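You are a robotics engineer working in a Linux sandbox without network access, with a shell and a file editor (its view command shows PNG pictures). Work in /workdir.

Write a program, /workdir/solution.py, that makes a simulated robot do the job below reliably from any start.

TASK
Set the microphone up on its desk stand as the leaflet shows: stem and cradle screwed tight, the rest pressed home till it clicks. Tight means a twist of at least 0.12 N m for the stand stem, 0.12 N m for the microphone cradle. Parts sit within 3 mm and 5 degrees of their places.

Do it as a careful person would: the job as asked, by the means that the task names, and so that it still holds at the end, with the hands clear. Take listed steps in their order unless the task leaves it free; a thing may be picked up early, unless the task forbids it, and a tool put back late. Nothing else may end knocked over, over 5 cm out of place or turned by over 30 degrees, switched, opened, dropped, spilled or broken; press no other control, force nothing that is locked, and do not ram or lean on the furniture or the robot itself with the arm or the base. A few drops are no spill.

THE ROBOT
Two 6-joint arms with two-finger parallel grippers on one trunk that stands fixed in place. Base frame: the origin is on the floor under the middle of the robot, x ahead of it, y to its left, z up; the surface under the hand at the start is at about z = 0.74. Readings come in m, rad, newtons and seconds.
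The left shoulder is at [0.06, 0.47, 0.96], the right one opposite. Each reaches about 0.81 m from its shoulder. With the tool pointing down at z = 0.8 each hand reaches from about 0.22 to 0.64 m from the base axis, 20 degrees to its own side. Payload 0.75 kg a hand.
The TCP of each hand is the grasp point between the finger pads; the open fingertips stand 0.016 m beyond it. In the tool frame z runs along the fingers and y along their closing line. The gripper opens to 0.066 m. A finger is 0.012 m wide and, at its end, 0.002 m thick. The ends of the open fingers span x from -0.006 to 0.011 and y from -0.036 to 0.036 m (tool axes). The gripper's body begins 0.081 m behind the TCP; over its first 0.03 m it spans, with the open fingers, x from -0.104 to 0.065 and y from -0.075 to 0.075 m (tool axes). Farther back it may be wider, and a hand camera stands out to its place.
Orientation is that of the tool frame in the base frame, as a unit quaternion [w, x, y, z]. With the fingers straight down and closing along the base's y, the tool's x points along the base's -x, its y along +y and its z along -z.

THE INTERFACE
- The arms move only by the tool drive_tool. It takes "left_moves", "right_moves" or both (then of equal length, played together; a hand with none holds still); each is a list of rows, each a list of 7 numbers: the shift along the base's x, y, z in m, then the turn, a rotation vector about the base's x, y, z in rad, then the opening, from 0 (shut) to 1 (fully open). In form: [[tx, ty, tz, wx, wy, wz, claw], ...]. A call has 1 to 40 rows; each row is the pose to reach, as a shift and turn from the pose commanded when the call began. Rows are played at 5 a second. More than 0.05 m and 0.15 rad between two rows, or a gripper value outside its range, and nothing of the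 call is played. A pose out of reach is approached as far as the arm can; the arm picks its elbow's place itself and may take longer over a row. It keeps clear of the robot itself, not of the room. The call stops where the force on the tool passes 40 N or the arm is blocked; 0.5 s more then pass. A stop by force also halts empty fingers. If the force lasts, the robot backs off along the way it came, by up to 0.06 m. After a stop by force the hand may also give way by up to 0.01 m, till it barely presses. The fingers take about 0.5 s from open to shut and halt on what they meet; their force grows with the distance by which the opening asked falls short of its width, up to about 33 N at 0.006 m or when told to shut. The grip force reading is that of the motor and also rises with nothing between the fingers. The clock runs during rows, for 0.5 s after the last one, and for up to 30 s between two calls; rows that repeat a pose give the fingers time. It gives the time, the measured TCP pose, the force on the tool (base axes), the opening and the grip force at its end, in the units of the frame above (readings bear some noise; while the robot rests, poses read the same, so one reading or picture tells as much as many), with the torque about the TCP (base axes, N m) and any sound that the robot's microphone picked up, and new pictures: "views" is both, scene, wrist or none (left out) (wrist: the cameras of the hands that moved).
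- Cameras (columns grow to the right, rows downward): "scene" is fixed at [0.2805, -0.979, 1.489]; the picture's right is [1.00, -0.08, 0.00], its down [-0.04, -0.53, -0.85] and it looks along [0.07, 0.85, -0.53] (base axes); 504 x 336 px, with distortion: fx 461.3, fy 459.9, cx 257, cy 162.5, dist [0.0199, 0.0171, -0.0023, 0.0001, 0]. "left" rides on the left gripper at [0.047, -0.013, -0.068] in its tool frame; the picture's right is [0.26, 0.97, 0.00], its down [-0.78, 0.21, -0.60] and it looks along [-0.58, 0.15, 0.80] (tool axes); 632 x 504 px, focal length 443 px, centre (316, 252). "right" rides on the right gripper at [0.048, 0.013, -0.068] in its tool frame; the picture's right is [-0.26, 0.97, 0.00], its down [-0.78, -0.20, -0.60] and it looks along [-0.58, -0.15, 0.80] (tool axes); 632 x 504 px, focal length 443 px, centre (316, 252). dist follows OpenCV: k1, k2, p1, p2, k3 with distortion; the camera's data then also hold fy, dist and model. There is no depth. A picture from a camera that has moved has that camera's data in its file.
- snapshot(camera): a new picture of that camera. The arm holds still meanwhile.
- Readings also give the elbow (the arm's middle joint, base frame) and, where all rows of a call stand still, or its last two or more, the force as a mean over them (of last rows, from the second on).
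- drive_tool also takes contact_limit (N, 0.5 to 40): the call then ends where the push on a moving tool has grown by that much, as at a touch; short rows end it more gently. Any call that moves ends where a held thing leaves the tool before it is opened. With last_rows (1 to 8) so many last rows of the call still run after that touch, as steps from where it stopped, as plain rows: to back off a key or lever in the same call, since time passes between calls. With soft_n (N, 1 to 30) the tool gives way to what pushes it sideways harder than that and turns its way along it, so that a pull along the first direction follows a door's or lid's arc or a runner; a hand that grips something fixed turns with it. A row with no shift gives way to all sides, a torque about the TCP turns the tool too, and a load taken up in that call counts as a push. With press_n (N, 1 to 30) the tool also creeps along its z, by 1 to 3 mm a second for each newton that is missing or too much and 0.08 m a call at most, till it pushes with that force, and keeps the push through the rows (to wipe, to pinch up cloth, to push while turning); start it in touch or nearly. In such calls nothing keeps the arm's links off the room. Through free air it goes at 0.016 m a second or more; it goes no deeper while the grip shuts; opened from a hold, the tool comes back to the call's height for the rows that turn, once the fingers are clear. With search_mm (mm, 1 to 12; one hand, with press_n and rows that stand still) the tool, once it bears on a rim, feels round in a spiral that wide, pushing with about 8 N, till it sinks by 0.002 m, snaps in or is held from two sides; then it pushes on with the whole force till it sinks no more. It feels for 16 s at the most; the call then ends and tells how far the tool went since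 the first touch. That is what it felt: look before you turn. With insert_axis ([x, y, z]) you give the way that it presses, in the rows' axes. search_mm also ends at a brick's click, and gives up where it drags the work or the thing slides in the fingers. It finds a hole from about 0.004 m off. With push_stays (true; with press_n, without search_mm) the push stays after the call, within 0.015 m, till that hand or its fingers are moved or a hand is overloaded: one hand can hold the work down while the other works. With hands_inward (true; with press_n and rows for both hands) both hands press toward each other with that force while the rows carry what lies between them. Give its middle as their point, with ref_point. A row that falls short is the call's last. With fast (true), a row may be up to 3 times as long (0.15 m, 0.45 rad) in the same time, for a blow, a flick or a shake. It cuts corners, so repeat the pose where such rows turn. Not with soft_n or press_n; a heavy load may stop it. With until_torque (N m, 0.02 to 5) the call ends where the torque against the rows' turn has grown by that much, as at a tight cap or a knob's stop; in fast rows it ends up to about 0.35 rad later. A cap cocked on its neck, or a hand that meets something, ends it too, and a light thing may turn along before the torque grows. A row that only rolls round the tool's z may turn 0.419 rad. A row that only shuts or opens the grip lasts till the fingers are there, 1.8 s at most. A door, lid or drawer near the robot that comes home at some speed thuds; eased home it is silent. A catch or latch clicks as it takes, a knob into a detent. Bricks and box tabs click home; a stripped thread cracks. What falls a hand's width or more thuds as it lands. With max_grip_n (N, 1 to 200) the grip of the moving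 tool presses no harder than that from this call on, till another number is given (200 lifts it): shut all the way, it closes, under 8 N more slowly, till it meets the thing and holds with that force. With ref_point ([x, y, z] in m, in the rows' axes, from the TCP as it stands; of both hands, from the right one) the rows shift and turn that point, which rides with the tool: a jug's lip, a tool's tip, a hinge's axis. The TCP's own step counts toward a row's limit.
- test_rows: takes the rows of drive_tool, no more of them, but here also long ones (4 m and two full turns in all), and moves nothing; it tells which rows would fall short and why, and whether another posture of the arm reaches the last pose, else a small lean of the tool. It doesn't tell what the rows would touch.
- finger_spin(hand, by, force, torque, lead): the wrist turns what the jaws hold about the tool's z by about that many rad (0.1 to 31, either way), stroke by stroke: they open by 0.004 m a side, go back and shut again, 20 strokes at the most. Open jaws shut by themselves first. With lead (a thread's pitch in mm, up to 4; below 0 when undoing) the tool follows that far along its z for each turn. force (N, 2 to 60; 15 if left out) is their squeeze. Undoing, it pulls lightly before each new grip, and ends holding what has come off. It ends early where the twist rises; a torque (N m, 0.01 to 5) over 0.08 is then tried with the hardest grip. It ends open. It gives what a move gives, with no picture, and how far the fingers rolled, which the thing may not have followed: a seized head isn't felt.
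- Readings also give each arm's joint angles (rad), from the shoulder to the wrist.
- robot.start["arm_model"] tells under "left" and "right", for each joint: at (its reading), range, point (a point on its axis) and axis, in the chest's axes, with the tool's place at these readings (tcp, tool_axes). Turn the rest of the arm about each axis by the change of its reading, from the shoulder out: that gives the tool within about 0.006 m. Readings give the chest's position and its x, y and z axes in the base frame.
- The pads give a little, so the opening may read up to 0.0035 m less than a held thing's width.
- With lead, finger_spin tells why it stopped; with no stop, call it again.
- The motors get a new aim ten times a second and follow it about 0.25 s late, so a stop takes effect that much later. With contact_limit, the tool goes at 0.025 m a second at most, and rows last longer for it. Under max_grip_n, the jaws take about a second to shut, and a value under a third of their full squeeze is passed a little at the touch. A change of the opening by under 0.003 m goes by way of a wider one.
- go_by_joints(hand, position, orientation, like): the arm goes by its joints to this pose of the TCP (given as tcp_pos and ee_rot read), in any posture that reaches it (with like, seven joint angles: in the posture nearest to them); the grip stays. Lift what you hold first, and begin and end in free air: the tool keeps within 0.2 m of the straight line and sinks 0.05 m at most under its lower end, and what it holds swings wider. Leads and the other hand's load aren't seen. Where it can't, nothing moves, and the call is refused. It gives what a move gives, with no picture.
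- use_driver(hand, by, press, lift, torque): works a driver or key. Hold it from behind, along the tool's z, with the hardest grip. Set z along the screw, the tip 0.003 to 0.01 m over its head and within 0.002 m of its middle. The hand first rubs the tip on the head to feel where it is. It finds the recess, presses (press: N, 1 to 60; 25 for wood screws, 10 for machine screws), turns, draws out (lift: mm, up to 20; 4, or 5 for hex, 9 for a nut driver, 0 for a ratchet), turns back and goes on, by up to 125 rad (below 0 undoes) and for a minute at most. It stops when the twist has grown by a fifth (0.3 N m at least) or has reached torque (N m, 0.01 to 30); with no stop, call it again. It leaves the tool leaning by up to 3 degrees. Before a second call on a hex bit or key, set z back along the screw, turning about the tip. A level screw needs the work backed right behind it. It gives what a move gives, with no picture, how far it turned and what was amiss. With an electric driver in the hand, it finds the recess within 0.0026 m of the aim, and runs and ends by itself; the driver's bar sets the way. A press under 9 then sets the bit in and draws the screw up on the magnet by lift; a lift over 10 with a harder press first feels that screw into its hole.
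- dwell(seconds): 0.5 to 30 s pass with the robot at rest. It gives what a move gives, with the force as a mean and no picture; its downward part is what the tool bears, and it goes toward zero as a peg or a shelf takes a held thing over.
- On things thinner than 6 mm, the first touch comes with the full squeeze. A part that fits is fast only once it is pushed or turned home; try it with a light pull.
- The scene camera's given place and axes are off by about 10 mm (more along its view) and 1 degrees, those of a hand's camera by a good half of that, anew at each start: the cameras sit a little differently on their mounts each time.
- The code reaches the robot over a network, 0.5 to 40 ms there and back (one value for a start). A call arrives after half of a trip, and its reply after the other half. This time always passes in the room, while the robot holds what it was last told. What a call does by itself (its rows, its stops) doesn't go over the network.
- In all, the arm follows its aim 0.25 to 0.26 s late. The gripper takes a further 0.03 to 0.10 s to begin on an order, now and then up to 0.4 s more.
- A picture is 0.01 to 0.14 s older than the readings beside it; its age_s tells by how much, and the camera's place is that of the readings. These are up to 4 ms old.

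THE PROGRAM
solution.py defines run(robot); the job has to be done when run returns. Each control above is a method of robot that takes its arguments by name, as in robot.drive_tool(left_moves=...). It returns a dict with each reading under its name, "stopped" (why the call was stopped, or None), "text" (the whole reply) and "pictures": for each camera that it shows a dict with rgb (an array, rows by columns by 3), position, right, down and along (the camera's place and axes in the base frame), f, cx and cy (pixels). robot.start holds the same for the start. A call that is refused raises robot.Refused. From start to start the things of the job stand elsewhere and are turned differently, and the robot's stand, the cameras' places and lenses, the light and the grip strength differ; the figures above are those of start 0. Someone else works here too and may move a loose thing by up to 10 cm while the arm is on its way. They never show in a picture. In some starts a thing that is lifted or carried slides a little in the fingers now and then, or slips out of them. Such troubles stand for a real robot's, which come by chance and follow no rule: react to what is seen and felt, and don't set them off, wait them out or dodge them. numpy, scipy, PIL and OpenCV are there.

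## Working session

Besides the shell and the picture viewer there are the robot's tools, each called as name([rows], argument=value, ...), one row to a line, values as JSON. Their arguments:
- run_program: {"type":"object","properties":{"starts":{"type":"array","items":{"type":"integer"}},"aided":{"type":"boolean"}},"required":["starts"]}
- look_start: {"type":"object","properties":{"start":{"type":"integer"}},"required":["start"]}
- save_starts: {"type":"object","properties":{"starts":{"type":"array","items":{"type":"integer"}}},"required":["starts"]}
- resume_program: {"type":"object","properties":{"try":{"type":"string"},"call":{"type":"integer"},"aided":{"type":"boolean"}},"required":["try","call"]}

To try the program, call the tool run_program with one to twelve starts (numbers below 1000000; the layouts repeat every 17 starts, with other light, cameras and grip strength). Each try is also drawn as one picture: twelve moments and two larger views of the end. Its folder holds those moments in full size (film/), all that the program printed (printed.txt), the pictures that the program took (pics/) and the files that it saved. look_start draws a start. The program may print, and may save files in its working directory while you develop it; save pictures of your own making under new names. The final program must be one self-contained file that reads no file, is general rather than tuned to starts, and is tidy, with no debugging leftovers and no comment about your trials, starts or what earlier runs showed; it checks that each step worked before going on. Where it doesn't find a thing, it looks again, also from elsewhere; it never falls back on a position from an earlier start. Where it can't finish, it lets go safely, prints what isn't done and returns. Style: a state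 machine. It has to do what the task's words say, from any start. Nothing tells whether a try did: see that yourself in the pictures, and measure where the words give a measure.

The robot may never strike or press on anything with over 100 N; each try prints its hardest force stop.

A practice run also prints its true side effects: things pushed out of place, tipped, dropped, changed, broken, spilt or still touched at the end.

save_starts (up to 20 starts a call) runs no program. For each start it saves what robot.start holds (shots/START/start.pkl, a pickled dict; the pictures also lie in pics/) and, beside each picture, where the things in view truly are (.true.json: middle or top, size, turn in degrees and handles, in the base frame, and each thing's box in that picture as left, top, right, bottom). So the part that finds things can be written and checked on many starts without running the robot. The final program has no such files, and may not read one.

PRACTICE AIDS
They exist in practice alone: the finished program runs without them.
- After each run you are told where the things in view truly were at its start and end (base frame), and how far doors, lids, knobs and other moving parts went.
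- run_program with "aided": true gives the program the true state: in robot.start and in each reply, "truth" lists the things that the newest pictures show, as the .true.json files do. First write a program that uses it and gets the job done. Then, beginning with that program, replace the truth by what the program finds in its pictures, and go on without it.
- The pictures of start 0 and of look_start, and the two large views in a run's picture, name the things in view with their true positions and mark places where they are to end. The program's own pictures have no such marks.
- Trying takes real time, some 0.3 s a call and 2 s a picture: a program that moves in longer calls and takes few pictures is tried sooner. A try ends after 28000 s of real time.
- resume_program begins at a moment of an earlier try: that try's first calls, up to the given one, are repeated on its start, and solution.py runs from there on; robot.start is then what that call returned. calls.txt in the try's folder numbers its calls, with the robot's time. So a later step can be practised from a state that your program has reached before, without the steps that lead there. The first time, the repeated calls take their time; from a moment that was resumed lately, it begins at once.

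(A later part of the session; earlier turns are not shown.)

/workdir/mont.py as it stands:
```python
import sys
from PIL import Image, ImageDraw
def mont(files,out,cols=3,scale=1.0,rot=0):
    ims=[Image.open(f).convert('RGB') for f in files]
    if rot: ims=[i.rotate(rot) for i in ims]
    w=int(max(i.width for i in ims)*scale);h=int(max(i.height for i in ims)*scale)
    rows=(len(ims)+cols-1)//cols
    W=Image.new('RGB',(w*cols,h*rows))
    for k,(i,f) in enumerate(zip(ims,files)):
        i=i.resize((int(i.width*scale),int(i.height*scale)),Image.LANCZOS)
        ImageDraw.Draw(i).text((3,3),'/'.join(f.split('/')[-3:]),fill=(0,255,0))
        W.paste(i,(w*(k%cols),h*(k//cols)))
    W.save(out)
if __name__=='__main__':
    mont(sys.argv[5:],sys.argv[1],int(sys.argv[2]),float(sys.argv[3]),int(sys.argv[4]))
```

run_program(starts=[58,59,60,61,62,63,64,67])

```text
start 58: the program ran to its end; ended at 802 s after 457 calls; force stops 0; side effects: none; picture: runs/047_start58/film.png
truly, at the start (base frame, m): stand stem middle [0.496, -0.196, 0.78], turned 165.0 degrees; microphone cradle middle [0.523, 0.114, 0.763], turned 15.0 degrees; microphone body middle [0.335, 0.076, 0.799], turned -157.0 degrees; mesh grille middle [0.315, -0.097, 0.766], turned -105.0 degrees; pop shield middle [0.414, 0.107, 0.869], turned -31.0 degrees; shield holder middle [0.414, 0.107, 0.752], turned -31.0 degrees; stand base middle [0.44, -0.028, 0.758], turned -90.0 degrees; new valve middle [0.45, 0.27, 0.791], turned -90.0 degrees; thumb nut middle [0.456, 0.377, 0.892], turned -90.0 degrees; cassette album middle [0.435, -0.385, 0.774], turned -22.0 degrees; valve holder middle [0.45, 0.27, 0.751], turned -90.0 degrees; brown mailer left inner wall middle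 [0.265, -0.423, 0.741], turned to 0.0 degrees (shut 90.0, open 0.0); valve guard middle [0.456, 0.445, 0.859], turned -90.0 degrees
truly, at the end (base frame, m): stand stem middle [0.431, -0.032, 0.801], turned -175.0 degrees; microphone cradle middle [0.431, -0.032, 0.854], turned 61.0 degrees; microphone body middle [0.431, -0.032, 0.91], turned -148.0 degrees; mesh grille middle [0.431, -0.032, 0.962], turned -70.0 degrees; pop shield middle [0.432, -0.092, 0.882], turned -91.0 degrees; thumb nut middle [0.456, 0.513, 0.892], turned -90.0 degrees; valve guard middle [0.456, 0.445, 0.859], turned -90.0 degrees; thumb nut middle [0.456, 0.377, 0.892], turned -90.0 degrees; milky valve middle [0.456, 0.419, 0.828], turned -90.0 degrees; brown mailer left inner wall middle [0.265, -0.423, 0.741], turned to 0.0 degrees (shut 90.0, open 0.0); cassette album middle [0.435, -0.385, 0.774], turned -22.0 degrees; brown mailer middle [0.265, -0.63, 0.741], turned -90.0 degrees; valve preamp middle [0.48, 0.445, 0.817], turned -90.0 degrees; brown mailer front wall middle [0.171, -0.63, 0.741], turned to -0.0 degrees (shut 90.0, open 0.0); brown mailer back wall middle [0.359, -0.63, 0.741], turned to -0.0 degrees (shut 90.0, open 0.0); brown mailer left lid wing middle [0.451, -0.525, 0.741], turned to 0.0 degrees (shut 90.0, open 0.0)
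truly, parts that move: brown mailer left inner wall turns from 90 (shut) to 0 (open) degrees: 0 at the start, 0 to 0 on the way, 0 at the end; preamp gain knob turns from -140 (shut) to 140 (open) degrees: -140 at the start, -140 to -140 on the way, -140 at the end; brown mailer left lid wing turns from 90 (shut) to 0 (open) degrees: 0 at the start, 0 to 0 on the way, 0 at the end; brown mailer tuck flap turns from 90 (shut) to 0 (open) degrees: -0 at the start, -0 to -0 on the way, -0 at the end; brown mailer front wall turns from 90 (shut) to 0 (open) degrees: -0 at the start, -0 to -0 on the way, -0 at the end; brown mailer left wall top turns from 90 (shut) to 0 (open) degrees: 0 at the start, 0 to 0 on the way, 0 at the end; brown mailer left outer wall turns from 90 (shut) to 0 (open) degrees: -0 at the start, -0 to -0 on the way, -0 at the end; brown mailer left front ear turns from 90 (shut) to 0 (open) degrees: -0 at the start, -0 to -0 on the way, -0 at the end
The microphone is set up.
457 calls, cpu 104, 498 MB ['done', 'done', 'done', 'done', 'done']

start 59: the program ran to its end; ended at 795 s after 424 calls; force stops 0; side effects: none; picture: runs/047_start59/film.png
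truly, at the start (base frame, m): stand stem middle [0.443, -0.104, 0.78], turned 54.0 degrees; microphone cradle middle [0.339, 0.019, 0.763], turned 153.0 degrees; microphone body middle [0.423, 0.128, 0.799], turned -54.0 degrees; mesh grille middle [0.543, 0.016, 0.766], turned 132.0 degrees; pop shield middle [0.574, 0.101, 0.869], turned -39.0 degrees; stand base middle [0.44, 0.022, 0.758], turned -90.0 degrees; cassette album middle [0.435, -0.335, 0.774], turned -22.0 degrees; new valve middle [0.45, 0.32, 0.791], turned -90.0 degrees; shield holder middle [0.574, 0.101, 0.752], turned -39.0 degrees; valve holder middle [0.45, 0.32, 0.751], turned -90.0 degrees; brown mailer left inner wall middle [0.265, -0.373, 0.741], turned to 0.0 degrees (shut 90.0, open 0.0); valve guard middle [0.456, 0.495, 0.859], turned -90.0 degrees; milky valve middle [0.456, 0.469, 0.828], turned -90.0 degrees; preamp gain knob middle [0.413, 0.431, 0.764], turned to -140.0 degrees (shut -140.0, open 140.0); brown mailer left wall top middle [0.265, -0.413, 0.741], turned to 0.0 degrees (shut 90.0, open 0.0)
truly, at the end (base frame, m): stand stem middle [0.437, 0.033, 0.801], turned 68.0 degrees; microphone cradle middle [0.437, 0.033, 0.854], turned 142.0 degrees; microphone body middle [0.437, 0.033, 0.91], turned -25.0 degrees; mesh grille middle [0.437, 0.033, 0.962], turned 91.0 degrees; pop shield middle [0.437, -0.027, 0.882], turned -87.0 degrees; thumb nut middle [0.456, 0.427, 0.892], turned -90.0 degrees; thumb nut middle [0.456, 0.563, 0.892], turned -90.0 degrees; valve guard middle [0.456, 0.495, 0.859], turned -90.0 degrees; milky valve middle [0.456, 0.469, 0.828], turned -90.0 degrees; valve middle [0.456, 0.521, 0.828], turned -90.0 degrees; brown mailer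 left outer wall middle [0.265, -0.454, 0.741], turned to -0.0 degrees (shut 90.0, open 0.0); brown mailer left wall top middle [0.265, -0.413, 0.741], turned to 0.0 degrees (shut 90.0, open 0.0); brown mailer left back ear middle [0.358, -0.47, 0.741], turned to 0.0 degrees (shut 90.0, open 0.0); brown mailer left front ear middle [0.172, -0.47, 0.741], turned to -0.0 degrees (shut 90.0, open 0.0); brown mailer left inner wall middle [0.265, -0.373, 0.741], turned to 0.0 degrees (shut 90.0, open 0.0); brown mailer middle [0.265, -0.58, 0.741], turned -90.0 degrees
truly, parts that move: brown mailer left inner wall turns from 90 (shut) to 0 (open) degrees: 0 at the start, 0 to 0 on the way, 0 at the end; preamp gain knob turns from -140 (shut) to 140 (open) degrees: -140 at the start, -140 to -140 on the way, -140 at the end; brown mailer left wall top turns from 90 (shut) to 0 (open) degrees: 0 at the start, 0 to 0 on the way, 0 at the end; brown mailer left lid wing turns from 90 (shut) to 0 (open) degrees: 0 at the start, 0 to 0 on the way, 0 at the end; brown mailer left back ear turns from 90 (shut) to 0 (open) degrees: 0 at the start, 0 to 0 on the way, 0 at the end; brown mailer lid turns from 90 (shut) to 0 (open) degrees: -0 at the start, -0 to -0 on the way, -0 at the end; brown mailer tuck flap turns from 90 (shut) to 0 (open) degrees: -0 at the start, -0 to -0 on the way, -0 at the end; brown mailer back wall turns from 90 (shut) to 0 (open) degrees: -0 at the start, -0 to -0 on the way, -0 at the end
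The microphone is set up.
424 calls, cpu 102, 502 MB ['done', 'done', 'done', 'done', 'done']

start 60: the program ran to its end; ended at 861 s after 483 calls; force stops 0; side effects: none; picture: runs/047_start60/film.png
truly, at the start (base frame, m): stand stem middle [0.37, 0.029, 0.78], turned -51.0 degrees; microphone cradle middle [0.335, -0.163, 0.763], turned 38.0 degrees; microphone body middle [0.589, -0.225, 0.799], turned -130.0 degrees; mesh grille middle [0.636, -0.145, 0.766], turned -166.0 degrees; pop shield middle [0.524, -0.005, 0.869], turned -27.0 degrees; thumb nut middle [0.506, 0.277, 0.892], turned -90.0 degrees; new valve middle [0.5, 0.17, 0.791], turned -90.0 degrees; shield holder middle [0.524, -0.005, 0.752], turned -27.0 degrees; valve holder middle [0.5, 0.17, 0.751], turned -90.0 degrees; stand base middle [0.49, -0.128, 0.758], turned -90.0 degrees; cassette album middle [0.485, -0.485, 0.774], turned -22.0 degrees; valve guard middle [0.506, 0.345, 0.859], turned -90.0 degrees; milky valve middle [0.506, 0.319, 0.828], turned -90.0 degrees; preamp gain knob middle [0.463, 0.281, 0.764], turned to -140.0 degrees (shut -140.0, open 140.0); brown mailer left inner wall middle [0.315, -0.523, 0.741], turned to 0.0 degrees (shut 90.0, open 0.0)
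truly, at the end (base frame, m): stand stem middle [0.489, -0.12, 0.801], turned -65.0 degrees; microphone cradle middle [0.489, -0.12, 0.854], turned 38.0 degrees; microphone body middle [0.489, -0.12, 0.91], turned -140.0 degrees; mesh grille middle [0.489, -0.12, 0.962], turned -166.0 degrees; pop shield middle [0.425, -0.258, 0.766], turned 51.0 degrees; thumb nut middle [0.506, 0.413, 0.892], turned -90.0 degrees; valve guard middle [0.506, 0.345, 0.859], turned -90.0 degrees; brown mailer left inner wall middle [0.315, -0.523, 0.741], turned to 0.0 degrees (shut 90.0, open 0.0); brown mailer left wall top middle [0.315, -0.563, 0.741], turned to 0.0 degrees (shut 90.0, open 0.0); thumb nut middle [0.506, 0.277, 0.892], turned -90.0 degrees; brown mailer left outer wall middle [0.315, -0.604, 0.741], turned to -0.0 degrees (shut 90.0, open 0.0); brown mailer left front ear middle [0.223, -0.62, 0.741], turned to -0.0 degrees (shut 90.0, open 0.0); milky valve middle [0.506, 0.319, 0.828], turned -90.0 degrees; cassette album middle [0.485, -0.485, 0.774], turned -22.0 degrees; brown mailer left back ear middle [0.408, -0.62, 0.741], turned to 0.0 degrees (shut 90.0, open 0.0); preamp gain knob middle [0.463, 0.281, 0.764], turned to -140.0 degrees (shut -140.0, open 140.0)
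truly, parts that move: preamp gain knob turns from -140 (shut) to 140 (open) degrees: -140 at the start, -140 to -140 on the way, -140 at the end; brown mailer left inner wall turns from 90 (shut) to 0 (open) degrees: 0 at the start, 0 to 0 on the way, 0 at the end; brown mailer left wall top turns from 90 (shut) to 0 (open) degrees: 0 at the start, 0 to 0 on the way, 0 at the end; brown mailer left outer wall turns from 90 (shut) to 0 (open) degrees: -0 at the start, -0 to -0 on the way, -0 at the end; brown mailer left back ear turns from 90 (shut) to 0 (open) degrees: 0 at the start, 0 to 0 on the way, 0 at the end; brown mailer left lid wing turns from 90 (shut) to 0 (open) degrees: 0 at the start, 0 to 0 on the way, 0 at the end; brown mailer left front ear turns from 90 (shut) to 0 (open) degrees: -0 at the start, -0 to -0 on the way, -0 at the end; brown mailer lid turns from 90 (shut) to 0 (open) degrees: -0 at the start, -0 to -0 on the way, -0 at the end
Trouble: the cradle is not where it was
Trouble: the shield has slid in the fingers
Trouble: there is no place to put the shield down
Trouble: there is no place to put the shield down
Trouble: there is no place to put the shield down
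Trouble: there is no place to put the shield down
Trouble: there is no place to put the shield down
Trouble: there is no place to put the shield down
Trouble: there is no place to put the shield down
Not done: the shield is not put on.
483 calls, cpu 131, 572 MB ['done', 'done', 'done', 'done', 'not put on']

start 61: the program ran to its end; ended at 736 s after 391 calls; force stops 0; side effects: none; picture: runs/047_start61/film.png
truly, at the start (base frame, m): stand stem middle [0.576, 0.062, 0.78], turned -5.0 degrees; microphone cradle middle [0.562, -0.182, 0.763], turned -75.0 degrees; microphone body middle [0.379, -0.181, 0.799], turned 117.0 degrees; mesh grille middle [0.305, -0.075, 0.766], turned -112.0 degrees; pop shield middle [0.425, 0.097, 0.869], turned -60.0 degrees; stand base middle [0.44, -0.078, 0.758], turned -90.0 degrees; scrap tray middle [0.47, 0.575, 0.754], turned -88.0 degrees; valve guard middle [0.456, 0.395, 0.859], turned -90.0 degrees; shield holder middle [0.425, 0.097, 0.752], turned -60.0 degrees; cassette album middle [0.435, -0.435, 0.774], turned -22.0 degrees; thumb nut middle [0.456, 0.327, 0.892], turned -90.0 degrees; valve preamp middle [0.48, 0.395, 0.817], turned -90.0 degrees; brown mailer left inner wall middle [0.265, -0.473, 0.741], turned to 0.0 degrees (shut 90.0, open 0.0)
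truly, at the end (base frame, m): stand stem middle [0.441, -0.068, 0.801], turned 23.0 degrees; microphone cradle middle [0.441, -0.068, 0.854], turned -40.0 degrees; microphone body middle [0.441, -0.068, 0.91], turned 162.0 degrees; mesh grille middle [0.441, -0.068, 0.962], turned -176.0 degrees; pop shield middle [0.442, -0.128, 0.882], turned -88.0 degrees; thumb nut middle [0.456, 0.463, 0.892], turned -90.0 degrees; valve guard middle [0.456, 0.395, 0.859], turned -90.0 degrees; valve middle [0.456, 0.421, 0.828], turned -90.0 degrees; milky valve middle [0.456, 0.369, 0.828], turned -90.0 degrees; brown mailer left inner wall middle [0.265, -0.473, 0.741], turned to 0.0 degrees (shut 90.0, open 0.0); brown mailer left wall top middle [0.265, -0.513, 0.741], turned to 0.0 degrees (shut 90.0, open 0.0); brown mailer left outer wall middle [0.265, -0.554, 0.741], turned to -0.0 degrees (shut 90.0, open 0.0); cassette album middle [0.435, -0.435, 0.774], turned -22.0 degrees; brown mailer left back ear middle [0.358, -0.57, 0.741], turned to 0.0 degrees (shut 90.0, open 0.0); preamp gain knob middle [0.413, 0.331, 0.764], turned to -140.0 degrees (shut -140.0, open 140.0); brown mailer middle [0.265, -0.68, 0.741], turned -90.0 degrees
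truly, parts that move: brown mailer left inner wall turns from 90 (shut) to 0 (open) degrees: 0 at the start, 0 to 0 on the way, 0 at the end; brown mailer left wall top turns from 90 (shut) to 0 (open) degrees: 0 at the start, 0 to 0 on the way, 0 at the end; brown mailer left back ear turns from 90 (shut) to 0 (open) degrees: 0 at the start, 0 to 0 on the way, 0 at the end; brown mailer left lid wing turns from 90 (shut) to 0 (open) degrees: 0 at the start, 0 to 0 on the way, 0 at the end; brown mailer left outer wall turns from 90 (shut) to 0 (open) degrees: -0 at the start, -0 to -0 on the way, -0 at the end; brown mailer back wall turns from 90 (shut) to 0 (open) degrees: -0 at the start, -0 to -0 on the way, -0 at the end; brown mailer lid turns from 90 (shut) to 0 (open) degrees: -0 at the start, -0 to -0 on the way, -0 at the end; preamp gain knob turns from -140 (shut) to 140 (open) degrees: -140 at the start, -140 to -140 on the way, -140 at the end
The microphone is set up.
391 calls, cpu 93, 495 MB ['done', 'done', 'done', 'done', 'done']

start 62: the program ran to its end; ended at 797 s after 436 calls; force stops 0; side effects: none; picture: runs/047_start62/film.png
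truly, at the start (base frame, m): stand stem middle [0.336, -0.197, 0.78], turned 71.0 degrees; microphone cradle middle [0.588, -0.213, 0.763], turned -63.0 degrees; microphone body middle [0.443, -0.204, 0.799], turned -64.0 degrees; mesh grille middle [0.575, 0.024, 0.766], turned -119.0 degrees; pop shield middle [0.447, 0.076, 0.869], turned -7.0 degrees; new valve middle [0.45, 0.22, 0.791], turned -90.0 degrees; shield holder middle [0.447, 0.076, 0.752], turned -7.0 degrees; thumb nut middle [0.456, 0.327, 0.892], turned -90.0 degrees; valve holder middle [0.45, 0.22, 0.751], turned -90.0 degrees; stand base middle [0.44, -0.078, 0.758], turned -90.0 degrees; valve guard middle [0.456, 0.395, 0.859], turned -90.0 degrees; preamp gain knob middle [0.413, 0.331, 0.764], turned to -140.0 degrees (shut -140.0, open 140.0); valve preamp middle [0.48, 0.395, 0.817], turned -90.0 degrees; cassette album middle [0.435, -0.435, 0.774], turned -22.0 degrees
truly, at the end (base frame, m): stand stem middle [0.439, -0.071, 0.801], turned 71.0 degrees; microphone cradle middle [0.439, -0.071, 0.854], turned -75.0 degrees; microphone body middle [0.439, -0.071, 0.91], turned -14.0 degrees; mesh grille middle [0.439, -0.071, 0.962], turned -95.0 degrees; pop shield middle [0.439, -0.131, 0.882], turned 93.0 degrees; thumb nut middle [0.456, 0.463, 0.892], turned -90.0 degrees; valve guard middle [0.456, 0.395, 0.859], turned -90.0 degrees; thumb nut middle [0.456, 0.327, 0.892], turned -90.0 degrees; milky valve middle [0.456, 0.369, 0.828], turned -90.0 degrees; brown mailer left inner wall middle [0.265, -0.473, 0.741], turned to 0.0 degrees (shut 90.0, open 0.0); brown mailer left wall top middle [0.265, -0.513, 0.741], turned to 0.0 degrees (shut 90.0, open 0.0); brown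 mailer left outer wall middle [0.265, -0.554, 0.741], turned to -0.0 degrees (shut 90.0, open 0.0); cassette album middle [0.435, -0.435, 0.774], turned -22.0 degrees; brown mailer left back ear middle [0.358, -0.57, 0.741], turned to 0.0 degrees (shut 90.0, open 0.0); valve preamp middle [0.48, 0.395, 0.817], turned -90.0 degrees; brown mailer middle [0.265, -0.68, 0.741], turned -90.0 degrees
truly, parts that move: preamp gain knob turns from -140 (shut) to 140 (open) degrees: -140 at the start, -140 to -140 on the way, -140 at the end; brown mailer left inner wall turns from 90 (shut) to 0 (open) degrees: 0 at the start, 0 to 0 on the way, 0 at the end; brown mailer left back ear turns from 90 (shut) to 0 (open) degrees: 0 at the start, 0 to 0 on the way, 0 at the end; brown mailer left wall top turns from 90 (shut) to 0 (open) degrees: 0 at the start, 0 to 0 on the way, 0 at the end; brown mailer left lid wing turns from 90 (shut) to 0 (open) degrees: 0 at the start, 0 to 0 on the way, 0 at the end; brown mailer left outer wall turns from 90 (shut) to 0 (open) degrees: -0 at the start, -0 to -0 on the way, -0 at the end; brown mailer back wall turns from 90 (shut) to 0 (open) degrees: -0 at the start, -0 to -0 on the way, -0 at the end; brown mailer lid turns from 90 (shut) to 0 (open) degrees: -0 at the start, -0 to -0 on the way, -0 at the end
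The microphone is set up.
436 calls, cpu 92, 502 MB ['done', 'done', 'done', 'done', 'done']

start 63: the program ran to its end; ended at 769 s after 420 calls; force stops 0; side effects: none; picture: runs/047_start63/film.png
truly, at the start (base frame, m): stand stem middle [0.315, 0.055, 0.78], turned -27.0 degrees; microphone cradle middle [0.561, -0.055, 0.763], turned -27.0 degrees; microphone body middle [0.483, 0.14, 0.799], turned 121.0 degrees; mesh grille middle [0.292, 0.14, 0.766], turned 41.0 degrees; pop shield middle [0.451, 0.211, 0.869], turned -67.0 degrees; stand base middle [0.44, 0.022, 0.758], turned -90.0 degrees; thumb nut middle [0.456, 0.427, 0.892], turned -90.0 degrees; new valve middle [0.45, 0.32, 0.791], turned -90.0 degrees; shield holder middle [0.451, 0.211, 0.752], turned -67.0 degrees; cassette album middle [0.435, -0.335, 0.774], turned -22.0 degrees; valve holder middle [0.45, 0.32, 0.751], turned -90.0 degrees; valve guard middle [0.456, 0.495, 0.859], turned -90.0 degrees; milky valve middle [0.456, 0.469, 0.828], turned -90.0 degrees; brown mailer left inner wall middle [0.265, -0.373, 0.741], turned to 0.0 degrees (shut 90.0, open 0.0); preamp gain knob middle [0.413, 0.431, 0.764], turned to -140.0 degrees (shut -140.0, open 140.0); brown mailer left wall top middle [0.265, -0.413, 0.741], turned to 0.0 degrees (shut 90.0, open 0.0)
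truly, at the end (base frame, m): stand stem middle [0.429, 0.038, 0.801], turned -37.0 degrees; microphone cradle middle [0.429, 0.038, 0.854], turned -32.0 degrees; microphone body middle [0.429, 0.038, 0.91], turned 26.0 degrees; mesh grille middle [0.429, 0.038, 0.962], turned 117.0 degrees; pop shield middle [0.43, -0.022, 0.882], turned -88.0 degrees; thumb nut middle [0.456, 0.427, 0.892], turned -90.0 degrees; valve guard middle [0.456, 0.495, 0.859], turned -90.0 degrees; brown mailer left outer wall middle [0.265, -0.454, 0.741], turned to -0.0 degrees (shut 90.0, open 0.0); brown mailer left wall top middle [0.265, -0.413, 0.741], turned to 0.0 degrees (shut 90.0, open 0.0); brown mailer left back ear middle [0.358, -0.47, 0.741], turned to 0.0 degrees (shut 90.0, open 0.0); brown mailer left front ear middle [0.173, -0.47, 0.741], turned to -0.0 degrees (shut 90.0, open 0.0); brown mailer middle [0.265, -0.58, 0.741], turned -90.0 degrees; brown mailer left inner wall middle [0.265, -0.373, 0.741], turned to 0.0 degrees (shut 90.0, open 0.0); brown mailer back wall middle [0.359, -0.58, 0.741], turned to -0.0 degrees (shut 90.0, open 0.0); brown mailer front wall middle [0.172, -0.58, 0.741], turned to -0.0 degrees (shut 90.0, open 0.0); new valve middle [0.45, 0.32, 0.791], turned -90.0 degrees
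truly, parts that move: brown mailer left inner wall turns from 90 (shut) to 0 (open) degrees: 0 at the start, 0 to 0 on the way, 0 at the end; preamp gain knob turns from -140 (shut) to 140 (open) degrees: -140 at the start, -140 to -140 on the way, -140 at the end; brown mailer left wall top turns from 90 (shut) to 0 (open) degrees: 0 at the start, 0 to 0 on the way, 0 at the end; brown mailer left lid wing turns from 90 (shut) to 0 (open) degrees: 0 at the start, 0 to 0 on the way, 0 at the end; brown mailer left back ear turns from 90 (shut) to 0 (open) degrees: 0 at the start, 0 to 0 on the way, 0 at the end; brown mailer lid turns from 90 (shut) to 0 (open) degrees: -0 at the start, -0 to -0 on the way, -0 at the end; brown mailer tuck flap turns from 90 (shut) to 0 (open) degrees: -0 at the start, -0 to -0 on the way, -0 at the end; brown mailer back wall turns from 90 (shut) to 0 (open) degrees: -0 at the start, -0 to -0 on the way, -0 at the end
The microphone is set up.
420 calls, cpu 110, 502 MB ['done', 'done', 'done', 'done', 'done']

start 64: the program ran to its end; ended at 783 s after 424 calls; force stops 0; side effects: none; picture: runs/047_start64/film.png
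truly, at the start (base frame, m): stand stem middle [0.441, -0.124, 0.78], turned -164.0 degrees; microphone cradle middle [0.367, -0.112, 0.763], turned 107.0 degrees; microphone body middle [0.596, -0.134, 0.799], turned -121.0 degrees; mesh grille middle [0.341, 0.177, 0.766], turned 114.0 degrees; pop shield middle [0.501, 0.163, 0.869], turned -22.0 degrees; stand base middle [0.44, 0.022, 0.758], turned -90.0 degrees; new valve middle [0.45, 0.32, 0.791], turned -90.0 degrees; shield holder middle [0.501, 0.163, 0.752], turned -22.0 degrees; valve holder middle [0.45, 0.32, 0.751], turned -90.0 degrees; cassette album middle [0.435, -0.335, 0.774], turned -22.0 degrees; preamp gain knob middle [0.413, 0.431, 0.764], turned to -140.0 degrees (shut -140.0, open 140.0); milky valve middle [0.456, 0.469, 0.828], turned -90.0 degrees; valve guard middle [0.456, 0.495, 0.859], turned -90.0 degrees; brown mailer left inner wall middle [0.265, -0.373, 0.741], turned to 0.0 degrees (shut 90.0, open 0.0)
truly, at the end (base frame, m): stand stem middle [0.437, 0.034, 0.801], turned -150.0 degrees; microphone cradle middle [0.437, 0.034, 0.854], turned 142.0 degrees; microphone body middle [0.437, 0.034, 0.91], turned -76.0 degrees; mesh grille middle [0.437, 0.033, 0.962], turned 39.0 degrees; pop shield middle [0.436, -0.026, 0.882], turned -93.0 degrees; brown mailer left outer wall middle [0.265, -0.454, 0.741], turned to -0.0 degrees (shut 90.0, open 0.0); brown mailer left wall top middle [0.265, -0.413, 0.741], turned to 0.0 degrees (shut 90.0, open 0.0); brown mailer left back ear middle [0.358, -0.47, 0.741], turned to 0.0 degrees (shut 90.0, open 0.0); brown mailer left inner wall middle [0.265, -0.373, 0.741], turned to 0.0 degrees (shut 90.0, open 0.0); brown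 mailer back wall middle [0.359, -0.58, 0.741], turned to -0.0 degrees (shut 90.0, open 0.0); cassette album middle [0.435, -0.335, 0.774], turned -22.0 degrees; new valve middle [0.45, 0.32, 0.791], turned -90.0 degrees; valve preamp middle [0.48, 0.495, 0.817], turned -90.0 degrees; brown mailer left lid wing middle [0.451, -0.475, 0.741], turned to 0.0 degrees (shut 90.0, open 0.0); brown mailer lid middle [0.451, -0.58, 0.741], turned to -0.0 degrees (shut 90.0, open 0.0)
truly, parts that move: preamp gain knob turns from -140 (shut) to 140 (open) degrees: -140 at the start, -140 to -140 on the way, -140 at the end; brown mailer left inner wall turns from 90 (shut) to 0 (open) degrees: 0 at the start, 0 to 0 on the way, 0 at the end; brown mailer left wall top turns from 90 (shut) to 0 (open) degrees: 0 at the start, 0 to 0 on the way, 0 at the end; brown mailer left lid wing turns from 90 (shut) to 0 (open) degrees: 0 at the start, 0 to 0 on the way, 0 at the end; brown mailer left back ear turns from 90 (shut) to 0 (open) degrees: 0 at the start, 0 to 0 on the way, 0 at the end; brown mailer tuck flap turns from 90 (shut) to 0 (open) degrees: -0 at the start, -0 to -0 on the way, -0 at the end; brown mailer lid turns from 90 (shut) to 0 (open) degrees: -0 at the start, -0 to -0 on the way, -0 at the end; brown mailer back wall turns from 90 (shut) to 0 (open) degrees: -0 at the start, -0 to -0 on the way, -0 at the end
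The microphone is set up.
424 calls, cpu 101, 502 MB ['done', 'done', 'done', 'done', 'done']

start 67: the program ran to its end; ended at 829 s after 448 calls; force stops 0; side effects: none; picture: runs/047_start67/film.png
truly, at the start (base frame, m): stand stem middle [0.376, 0.161, 0.78], turned -131.0 degrees; microphone cradle middle [0.429, -0.163, 0.763], turned -44.0 degrees; microphone body middle [0.593, -0.066, 0.799], turned -178.0 degrees; mesh grille middle [0.501, 0.185, 0.766], turned 65.0 degrees; pop shield middle [0.484, 0.084, 0.869], turned -76.0 degrees; thumb nut middle [0.456, 0.377, 0.892], turned -90.0 degrees; stand base middle [0.44, -0.028, 0.758], turned -90.0 degrees; new valve middle [0.45, 0.27, 0.791], turned -90.0 degrees; valve guard middle [0.456, 0.445, 0.859], turned -90.0 degrees; cassette album middle [0.435, -0.385, 0.774], turned -22.0 degrees; valve holder middle [0.45, 0.27, 0.751], turned -90.0 degrees; milky valve middle [0.456, 0.419, 0.828], turned -90.0 degrees; preamp gain knob middle [0.413, 0.381, 0.764], turned to -140.0 degrees (shut -140.0, open 140.0); shield holder middle [0.484, 0.084, 0.752], turned -76.0 degrees; thumb nut middle [0.456, 0.513, 0.892], turned -90.0 degrees; brown mailer left inner wall middle [0.265, -0.423, 0.741], turned to 0.0 degrees (shut 90.0, open 0.0)
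truly, at the end (base frame, m): stand stem middle [0.428, -0.03, 0.801], turned 165.0 degrees; microphone cradle middle [0.428, -0.03, 0.854], turned -13.0 degrees; microphone body middle [0.428, -0.03, 0.91], turned -162.0 degrees; mesh grille middle [0.428, -0.03, 0.962], turned 2.0 degrees; pop shield middle [0.429, -0.09, 0.882], turned -89.0 degrees; thumb nut middle [0.456, 0.513, 0.892], turned -90.0 degrees; valve guard middle [0.456, 0.445, 0.859], turned -90.0 degrees; thumb nut middle [0.456, 0.377, 0.892], turned -90.0 degrees; valve middle [0.456, 0.471, 0.828], turned -90.0 degrees; milky valve middle [0.456, 0.419, 0.828], turned -90.0 degrees; brown mailer left wall top middle [0.265, -0.463, 0.741], turned to 0.0 degrees (shut 90.0, open 0.0); brown mailer left outer wall middle [0.265, -0.504, 0.741], turned to -0.0 degrees (shut 90.0, open 0.0); brown mailer left inner wall middle [0.265, -0.423, 0.741], turned to 0.0 degrees (shut 90.0, open 0.0); brown mailer left back ear middle [0.358, -0.52, 0.741], turned to 0.0 degrees (shut 90.0, open 0.0); preamp gain knob middle [0.413, 0.381, 0.764], turned to -140.0 degrees (shut -140.0, open 140.0); cassette album middle [0.435, -0.385, 0.774], turned -22.0 degrees
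truly, parts that move: preamp gain knob turns from -140 (shut) to 140 (open) degrees: -140 at the start, -140 to -140 on the way, -140 at the end; brown mailer left inner wall turns from 90 (shut) to 0 (open) degrees: 0 at the start, 0 to 0 on the way, 0 at the end; brown mailer left back ear turns from 90 (shut) to 0 (open) degrees: 0 at the start, 0 to 0 on the way, 0 at the end; brown mailer left lid wing turns from 90 (shut) to 0 (open) degrees: 0 at the start, 0 to 0 on the way, 0 at the end; brown mailer left outer wall turns from 90 (shut) to 0 (open) degrees: -0 at the start, -0 to -0 on the way, -0 at the end; brown mailer back wall turns from 90 (shut) to 0 (open) degrees: -0 at the start, -0 to -0 on the way, -0 at the end; brown mailer lid turns from 90 (shut) to 0 (open) degrees: -0 at the start, -0 to -0 on the way, -0 at the end; brown mailer left wall top turns from 90 (shut) to 0 (open) degrees: 0 at the start, 0 to 0 on the way, 0 at the end
The microphone is set up.
448 calls, cpu 109, 489 MB ['done', 'done', 'done', 'done', 'done']
```

```bash
cd /workdir; awk '/pick shield/{p=1}p' runs/047_start60/log.txt | cut -c1-200 | head -50; ls runs/047_start60/ov | tail -12
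```

```text
== 378 t701 pick shield right
  v78 c382 r shield q0.69/178 d[ 0.8  0.4 -0.2][-0.1  0.  -0.3]
  v79 c385 r shield q0.66/101 d[-0.  -0.1  0.1][0.  0.  0.1]
     grip w0.0061
  v80 c388 r shield q0.62/83 d[ 0.4 -0.5 -0.4][0.  0.2 0.1]
== 388 t718 carry shield right
  v81 c391 r base q0.41/284 d[-0.   0.3  0.2][0.  0.1 0.2] shield q0.43/84 d[0.2 0.2 0.3][ 0.2 -0.2 -0.2] off[78.3  2.6 14.2] l39.1
  v82 c393 r shield q0.44/85 d[-1.3 -0.5 -3.2][0.1 0.2 0.3] base q0.42/203 d[ 0.4  0.3 -0.7][ 0.1 -0.1  0. ] off[-1.6 -3.2 28. ] l0.3
== 393 t736 enter shield right
  v83 c397 r shield q0.41/82 d[0.4 0.1 0.2][-0.2  0.1  0.4] base q0.45/221 d[-0.5 -0.1  0.1][0.  0.1 0. ] off[ 0.9 -0.4 18.4] l0.4
     follow F0.2 Fz 0.3 off[-0.7 -0.6 16.5]
     follow F0.2 Fz 6.1 off[-1.  -0.4 15.7]
     follow F2.2 Fz 12.9 off[-1.2 -0.3 15.5]
  v84 c401 r shield q0.39/85 d[ 0.1 -0.5 -0.1][-0.3 -0.2  0.1] base q0.43/212 d[ 0.1 -0.1 -0.1][0. 0. 0.] off[-1.2 -0.8 15.6] l0.2
  v85 c406 r shield q0.40/82 d[0.2 0.5 0.1][ 0.3  0.2 -0.1] base q0.39/217 d[-0.4  0.1  0. ][0. 0. 0.] off[ 1.2  0.8 19. ] l0.3
     follow F0.2 Fz 3.2 off[ 0.5  0.1 15.8]
     follow F0.2 Fz 7.4 off[ 0.2  1.2 15.6]
     follow F2.2 Fz 13.2 off[-0.3  0.7 15.4]
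  v86 c410 r shield q0.40/86 d[ 0.4 -0.1  0.4][-0.2 -0.1 -0.1] base q0.43/212 d[-0.1  0.   0. ][0. 0. 0.] off[ 0.2  0.6 15.8] l0.2
  v87 c413 r shield q0.41/83 d[-0.4  0.4  0.3][0.4 0.  0. ] base q0.39/216 d[-0.7 -0.2 -0.1][0.  0.1 0. ] off[-0.7  0.3 17.5] l0.2
     follow F0.2 Fz 5.4 off[-0.6  0.8 16.4]
     follow F0.2 Fz 5.1 off[-0.7  1.5 16.1]
     follow F2.2 Fz 12.3 off[-0.7  0.9 16. ]
  v88 c417 r shield q0.36/86 d[ 0.4 -0.2  0.1][-0.2 -0.2 -0.2] base q0.42/212 d[ 0.5 -0.1  0.1][0. 0. 0.] off[-0.8  0.8 16.1] l0.3
  v89 c421 r shield q0.43/82 d[-0.6  0.   0.3][0.3 0.  0.2] base q0.40/214 d[0.4 0.1 0. ][ 0.  -0.1  0. ] off[-2.3 -1.4 18.5] l0.3
  v90 c425 r shield q0.41/83 d[-0.4 -0.2  0.1][0.  0.1 0.3] base q0.42/214 d[-0.2  0.2  0. ][0. 0. 0.] off[-1.8 -0.9 19.8] l0.4
     follow F0.2 Fz 0.9 off[-1.1 -1.5 16.9]
     follow F0.2 Fz 5.1 off[-1.3 -0.9 16.2]
     follow F2.2 Fz 10.6 off[-1.4 -1.2 16.1]
  v91 c429 r shield q0.41/86 d[ 0.3 -0.4  0. ][-0.2 -0.4 -0.4] base q0.44/208 d[ 0.3 -0.   0.1][0. 0. 0.] off[-1.4 -1.5 16. ] l0.6
  v92 c433 r shield q0.36/87 d[-1.8 -0.3  0.2][0.5 0.4 1. ] base q0.39/219 d[-0.4 -0.3  0.1][0. 0. 0.] off[-0.  1. 21.] l0.7
  v93 c435 r shield q0.42/91 d[ 6.5  2.7 -2.6][ 2.9 -6.9 -0.7] base q0.39/214 d[-0.   0.3 -0. ][0. 0. 0.] off[ 8.1  3.5 16.1] l7.2
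  v94 c439 r shield q0.42/93 d[-0.1  0.1  0.1][0.  0.1 1.1] base q0.39/215 d[-0.  -0.5 -0. ][0. 0. 0.] off[ 1.1  1.7 19.2] l0.4
     follow F0.2 Fz -3.4 off[ 1.8  0.9 16. ]
     follow F0.2 Fz 6.3 off[ 1.6  1.5 16.1]
     follow F2.2 Fz 13.8 off[ 1.7  1.6 15.9]
  v95 c443 r shield q0.44/93 d[ 0.3 -0.2  0.1][-0.2 -0.2  0.5] base q0.38/222 d[0.1 0.4 0.1][0. 0. 0.] off[ 2.   1.  15.8] l0.4
  TROUBLE the shield has slid in the fingers
== 444 t802 recover shield right
     grip w0.0057
== 448 t807 carry shield right
== 448 t807 hand_over shield right
== 448 t807 put_down shield right
  TROUBLE there is no place to put the shield down
== 449 t809 recover shield right
     grip w0.0057
== 453 t814 carry shield right
== 453 t814 hand_over shield right
== 453 t814 put_down shield right
  TROUBLE there is no place to put the shield down
084.jpg
085.jpg
086.jpg
087.jpg
088.jpg
089.jpg
090.jpg
091.jpg
092.jpg
093.jpg
094.jpg
095.jpg
```

View /workdir/runs/047_start60/film.png

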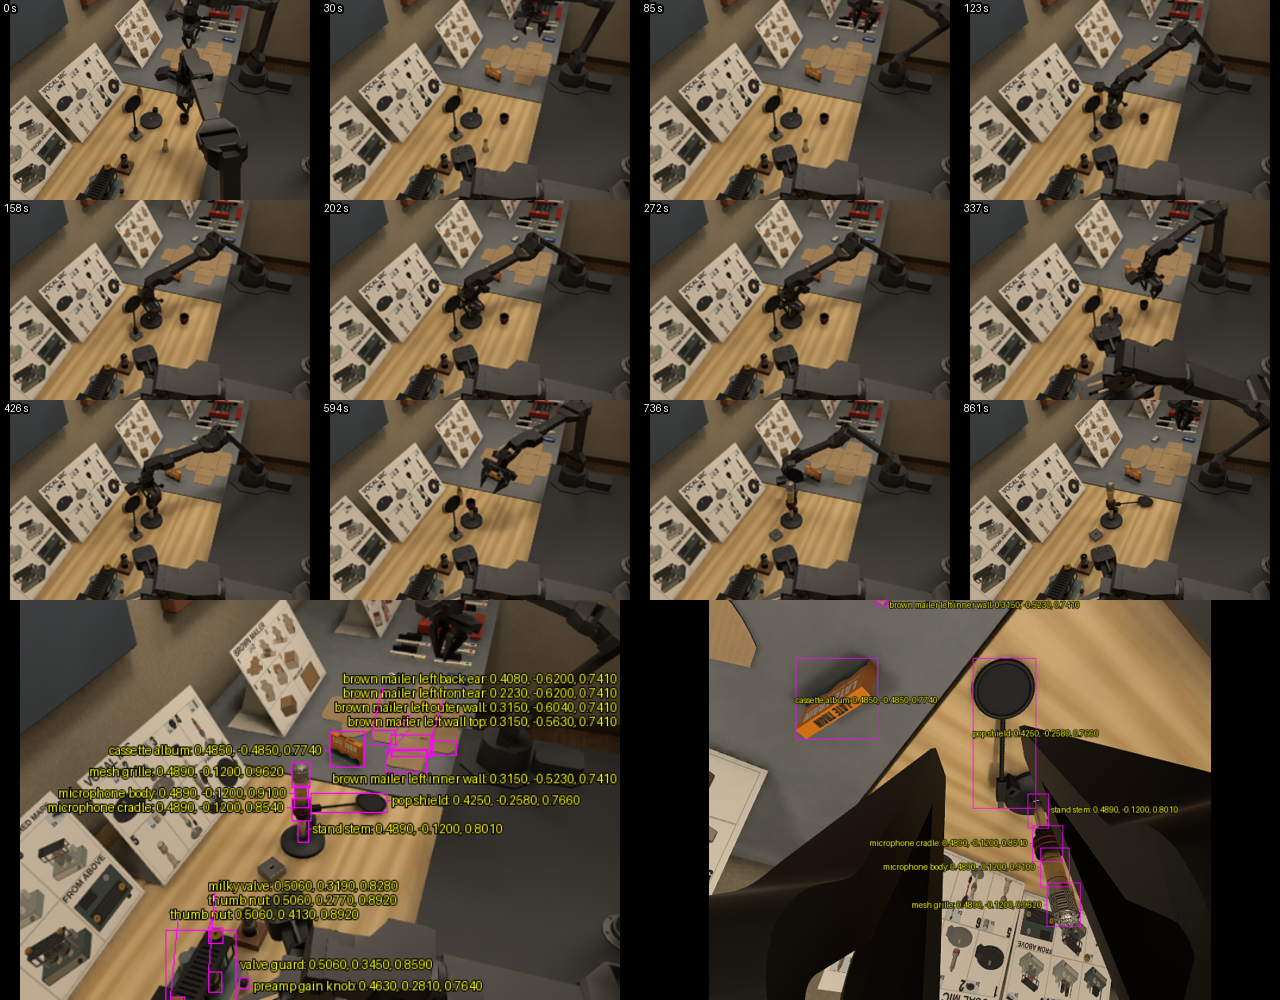

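```bash
cd /workdir; python mont.py /tmp/a.jpg 3 0.85 0 runs/047_start60/ov/08[1246].jpg runs/047_start60/ov/09[35].jpg; cat dev/c2.py; cat src/30_shapes.py
```

```text
# raw pictures with the recorded fits: c2.py cols scale y0 y1 x0 x1 run:view ...
exec(open('/workdir/dev/cases.py').read())
ims=[];y0,y1,x0,x1=map(int,sys.argv[3:7]);sc=2
for a in sys.argv[7:]:
    run,k=a.split(':');run='/workdir/runs/'+run;V,d,C=run_data(run);cs=[c for c in C if c['k']==int(k)]
    w,v=world_of(run,cs[-1]);im=cv2.resize((255*(v.rgb[...,::-1]/255.)**.55).astype(np.uint8),None,fx=sc,fy=sc,interpolation=cv2.INTER_CUBIC)
    for c,col in zip(cs,((0,255,0),(0,0,255))):
        for u in v.project(apply(c['seen'],w.edges(v,c['name'],c['seen'])[0])):
            if (abs(u)<2000).all(): cv2.circle(im,tuple(((u+.5)*sc).astype(int).tolist()),1,col,-1)
    im=np.ascontiguousarray(im[::-1,::-1][y0*sc:y1*sc,x0*sc:x1*sc]);cv2.putText(im,a,(5,20),0,.7,(0,255,0),2);ims.append(im)
tile(ims,int(sys.argv[1]),'/tmp/a.jpg',float(sys.argv[2]))
# ---------------------------------------------------------------- the parts (sizes in mm, z up from the foot)

STEP, DARK_LINE, RED_LINE, MESH = range(4)
DISC_TOP = 0.013


def along_line(a, b, spacing):
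    count = max(2, int(np.linalg.norm(b - a) / spacing))
    return a + (np.arange(count)[:, None] + 0.5) / count * (b - a), np.tile(unit(b - a), (count, 1))


class Shape:
    """A part's solids, and the edges that it shows in a picture."""

    def __init__(self, spacing=2.5, silhouette=False):
        self.spacing, self.silhouette = spacing * MM, silhouette
        self.solids = Solids()
        self.edges, self.sides, self.tubes, self.cap = [], [], [], None

    @property
    def height(self):
        return self.solids.spans()[1].max()

    def middle(self, T):
        return T[..., :3, 3] + self.height / 2 * T[..., :3, 2]

    def width(self, z):
        low, high = self.solids.spans()
        return 2 * self.solids.halves[(low <= z) & (z <= high), 1].max(initial=0)

    def stance(self, pitch):
        """The pose in which it rests at z = 0 when tipped by a pitch, with its middle over the origin."""
        T = pose(R=spin(1, pitch)) @ pose(-self.height / 2 * Z)
        return shifted(T, -self.solids.placed(T).spans()[0].min() * Z)

    def ring(self, r, z, kind=STEP):
        angle = np.linspace(0, 2 * np.pi, max(12, int(2 * np.pi * r * MM / self.spacing)), endpoint=False)
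        axes = spin(2, angle)
        self.edges.append(((axes[..., 0] * r + Z * z) * MM, axes[..., 1], kind))
        return self

    def line(self, a, b):
        self.edges.append((*along_line(np.array(a) * MM, np.array(b) * MM, self.spacing), STEP))
        return self

    def cylinder(self, r, low, high, rims=(True, True), kind=STEP):
        self.solids += Solids([pose(Z * (low + high) / 2 * MM)], np.array([r, r, (high - low) / 2]) * MM, [True])
        self.sides.append((r * MM, low * MM, high * MM, kind))
        for z, shown in zip((low, high), rims):
            if shown:
                self.ring(r, z, kind)
        return self

    def box(self, low, high):
        low, high = np.array(low), np.array(high)
        self.solids += Solids([pose((low + high) / 2 * MM)], (high - low) / 2 * MM, [False])
        for corner in grid(*zip(low, high)):
            for axis in np.flatnonzero(corner == low):
                self.line(corner, corner + np.eye(3)[axis] * (high - low))
        return self

    def block(self, depth, width, low, high, r):
        """An upright block whose edges are rounded."""
        middle, halves = Z * (low + high) / 2 * MM, np.array([depth, width, high - low]) / 2 * MM
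        self.solids += Solids([pose(middle)], halves - 0.3 * r * MM, [False])
        for signs in grid(*[[-1, 1]] * 3):
            for axis in np.eye(3)[signs < 0]:
                ends = middle + np.array([signs, signs + 2 * axis]) * (halves - r * MM)
                self.tubes.append((*along_line(*ends, self.spacing), r * MM, np.diag(signs * (1 - axis))))
        return self

    def dome(self, r, low, high):
        """A cap of mesh."""
        self.cap = np.array([r, r, high - low]) * MM, Z * low * MM
        for angle in (0.45, 0.8, 1.2):
            half = np.array([r * np.cos(angle)] * 2 + [(high - low) * np.sin(angle) / 2]) * MM
            self.solids += Solids([pose(Z * (low * MM + half[2]))], half, [True])
        return self

    def disc(self, r, tube, z):
        """An upright disc that faces along x, with a round rim."""
        axes = spin(0, np.linspace(0, 2 * np.pi, 60, endpoint=False))
        self.tubes.append(((axes[..., 1] * (r - tube) + Z * z) * MM, axes[..., 2], tube * MM, axes[:, None, :, 1]))
        self.solids += Solids([pose(Z * z * MM, spin(1, np.pi / 2))], np.array([r - 1, r - 1, tube / 2]) * MM, [True])
        return self

    def outline(self, eye):
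        """Points on the edges that the eye can see, with their directions and kinds."""
        edges = list(self.edges)
        for r, low, high, kind in self.sides:
            for sign in (-1, 1):
                angle = np.arctan2(eye[1], eye[0]) + sign * np.arccos(min(1, r / np.hypot(*eye[:2])))
                foot = r * np.array([np.cos(angle), np.sin(angle), 0])
                edges.append((*along_line(foot + Z * low, foot + Z * high, self.spacing), kind))
        if self.cap:
            size, middle = self.cap
            far = np.linalg.norm((eye - middle) / size)
            toward = (eye - middle) / size / far
            across = unit(np.cross(Z, toward))
            over = np.cross(toward, across)
            angle = np.linspace(0.15, np.pi - 0.15, 20)[:, None]
            rim = toward / far + np.sqrt(max(0, 1 - far ** -2)) * (across * np.cos(angle) + over * np.sin(angle))
            edges.append((rim * size + middle, unit((over * np.cos(angle) - across * np.sin(angle)) * size), MESH))
        for core, tangents, r, outward in self.tubes:
            across = unit(np.cross(tangents, core - eye))
            for side in (across, -across):
                outer = ((outward * side[:, None]).sum(2) >= 0).all(1)
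                edges.append(((core + r * side)[outer], tangents[outer], STEP))
        points, tangents, kinds = zip(*edges)
        points, tangents, kinds = np.vstack(points), np.vstack(tangents), np.repeat(kinds, [len(p) for p in points])
        seen = ~self.solids.hides(eye, 2 * points - eye if self.silhouette else points)
        return points[seen], tangents[seen], kinds[seen]


def base_shape():
    shape = Shape(3.5).cylinder(55, 3, 13).box((49.5, -10.8, 3), (70.8, 10.8, 35.6))
    shape.cylinder(5.05, 20.8, 29, (True, False)).cylinder(4, 29, 31, (False, True))
    hole = [(56.5, -5.6, 35.6), (63.8, -5.6, 35.6), (63.8, 5.6, 35.6), (56.5, 5.6, 35.6)]
    for i in range(4):
        shape.line(hole[i - 1], hole[i])
    return shape


SHAPES = {
    "disc": Shape(3.5, silhouette=True).cylinder(55, 3, 13),
    "base": base_shape(),
    "stem": (Shape(2).cylinder(14.1, 0, 15.6).cylinder(8.95, 15.6, 69.4).cylinder(4.85, 69.4, 78, (False, False))
             .cylinder(4, 78, 81, (False, True)).ring(4.5, 0)),
    "cradle": (Shape().cylinder(14.5, 0, 18, (True, False)).cylinder(22, 18, 46).ring(14.85, 46)
               .ring(4.7, 0).ring(22.35, 27.15, RED_LINE).ring(22.35, 38.15, RED_LINE)),
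    "body": (Shape().cylinder(15, 0, 84.7).cylinder(12, 84.7, 94.6, (False, True))
             .cylinder(3, 94.6, 106.5, (False, False)).cylinder(8, 106.5, 117.5, (True, False))
             .ring(5.9, 118.8).ring(15.1, 39.7, DARK_LINE).ring(15.1, 73.7, DARK_LINE)),
    "grille": (Shape(2).cylinder(18.45, 0, 12.1, (True, False)).ring(18.45, 12.1, MESH).ring(12, 0)
               .cylinder(18, 12.1, 41.7, (False, False), MESH).dome(18, 41.7, 53)),
    "holder": Shape().box((-23.9, -23.9, 0), (23.9, 23.9, 23.9)),
    "rod": Shape().cylinder(8.7, 24, 64, (False, False)).cylinder(3.5, 64, 167, (False, False)),
    "shield": (Shape().block(6, 10, 8, 26, 0.5).block(15.95, 15.95, 24, 64, 2)
               .cylinder(3.5, 64, 167, (False, False)).disc(41.9, 3.9, 209.2)),
}
FALLEN_PITCHES = {"stem": (1.668,), "cradle": (np.pi / 2, 1.12, np.pi), "body": (np.pi / 2,),
                  "grille": (np.pi / 2, np.pi), "shield": (1.593,)}
```

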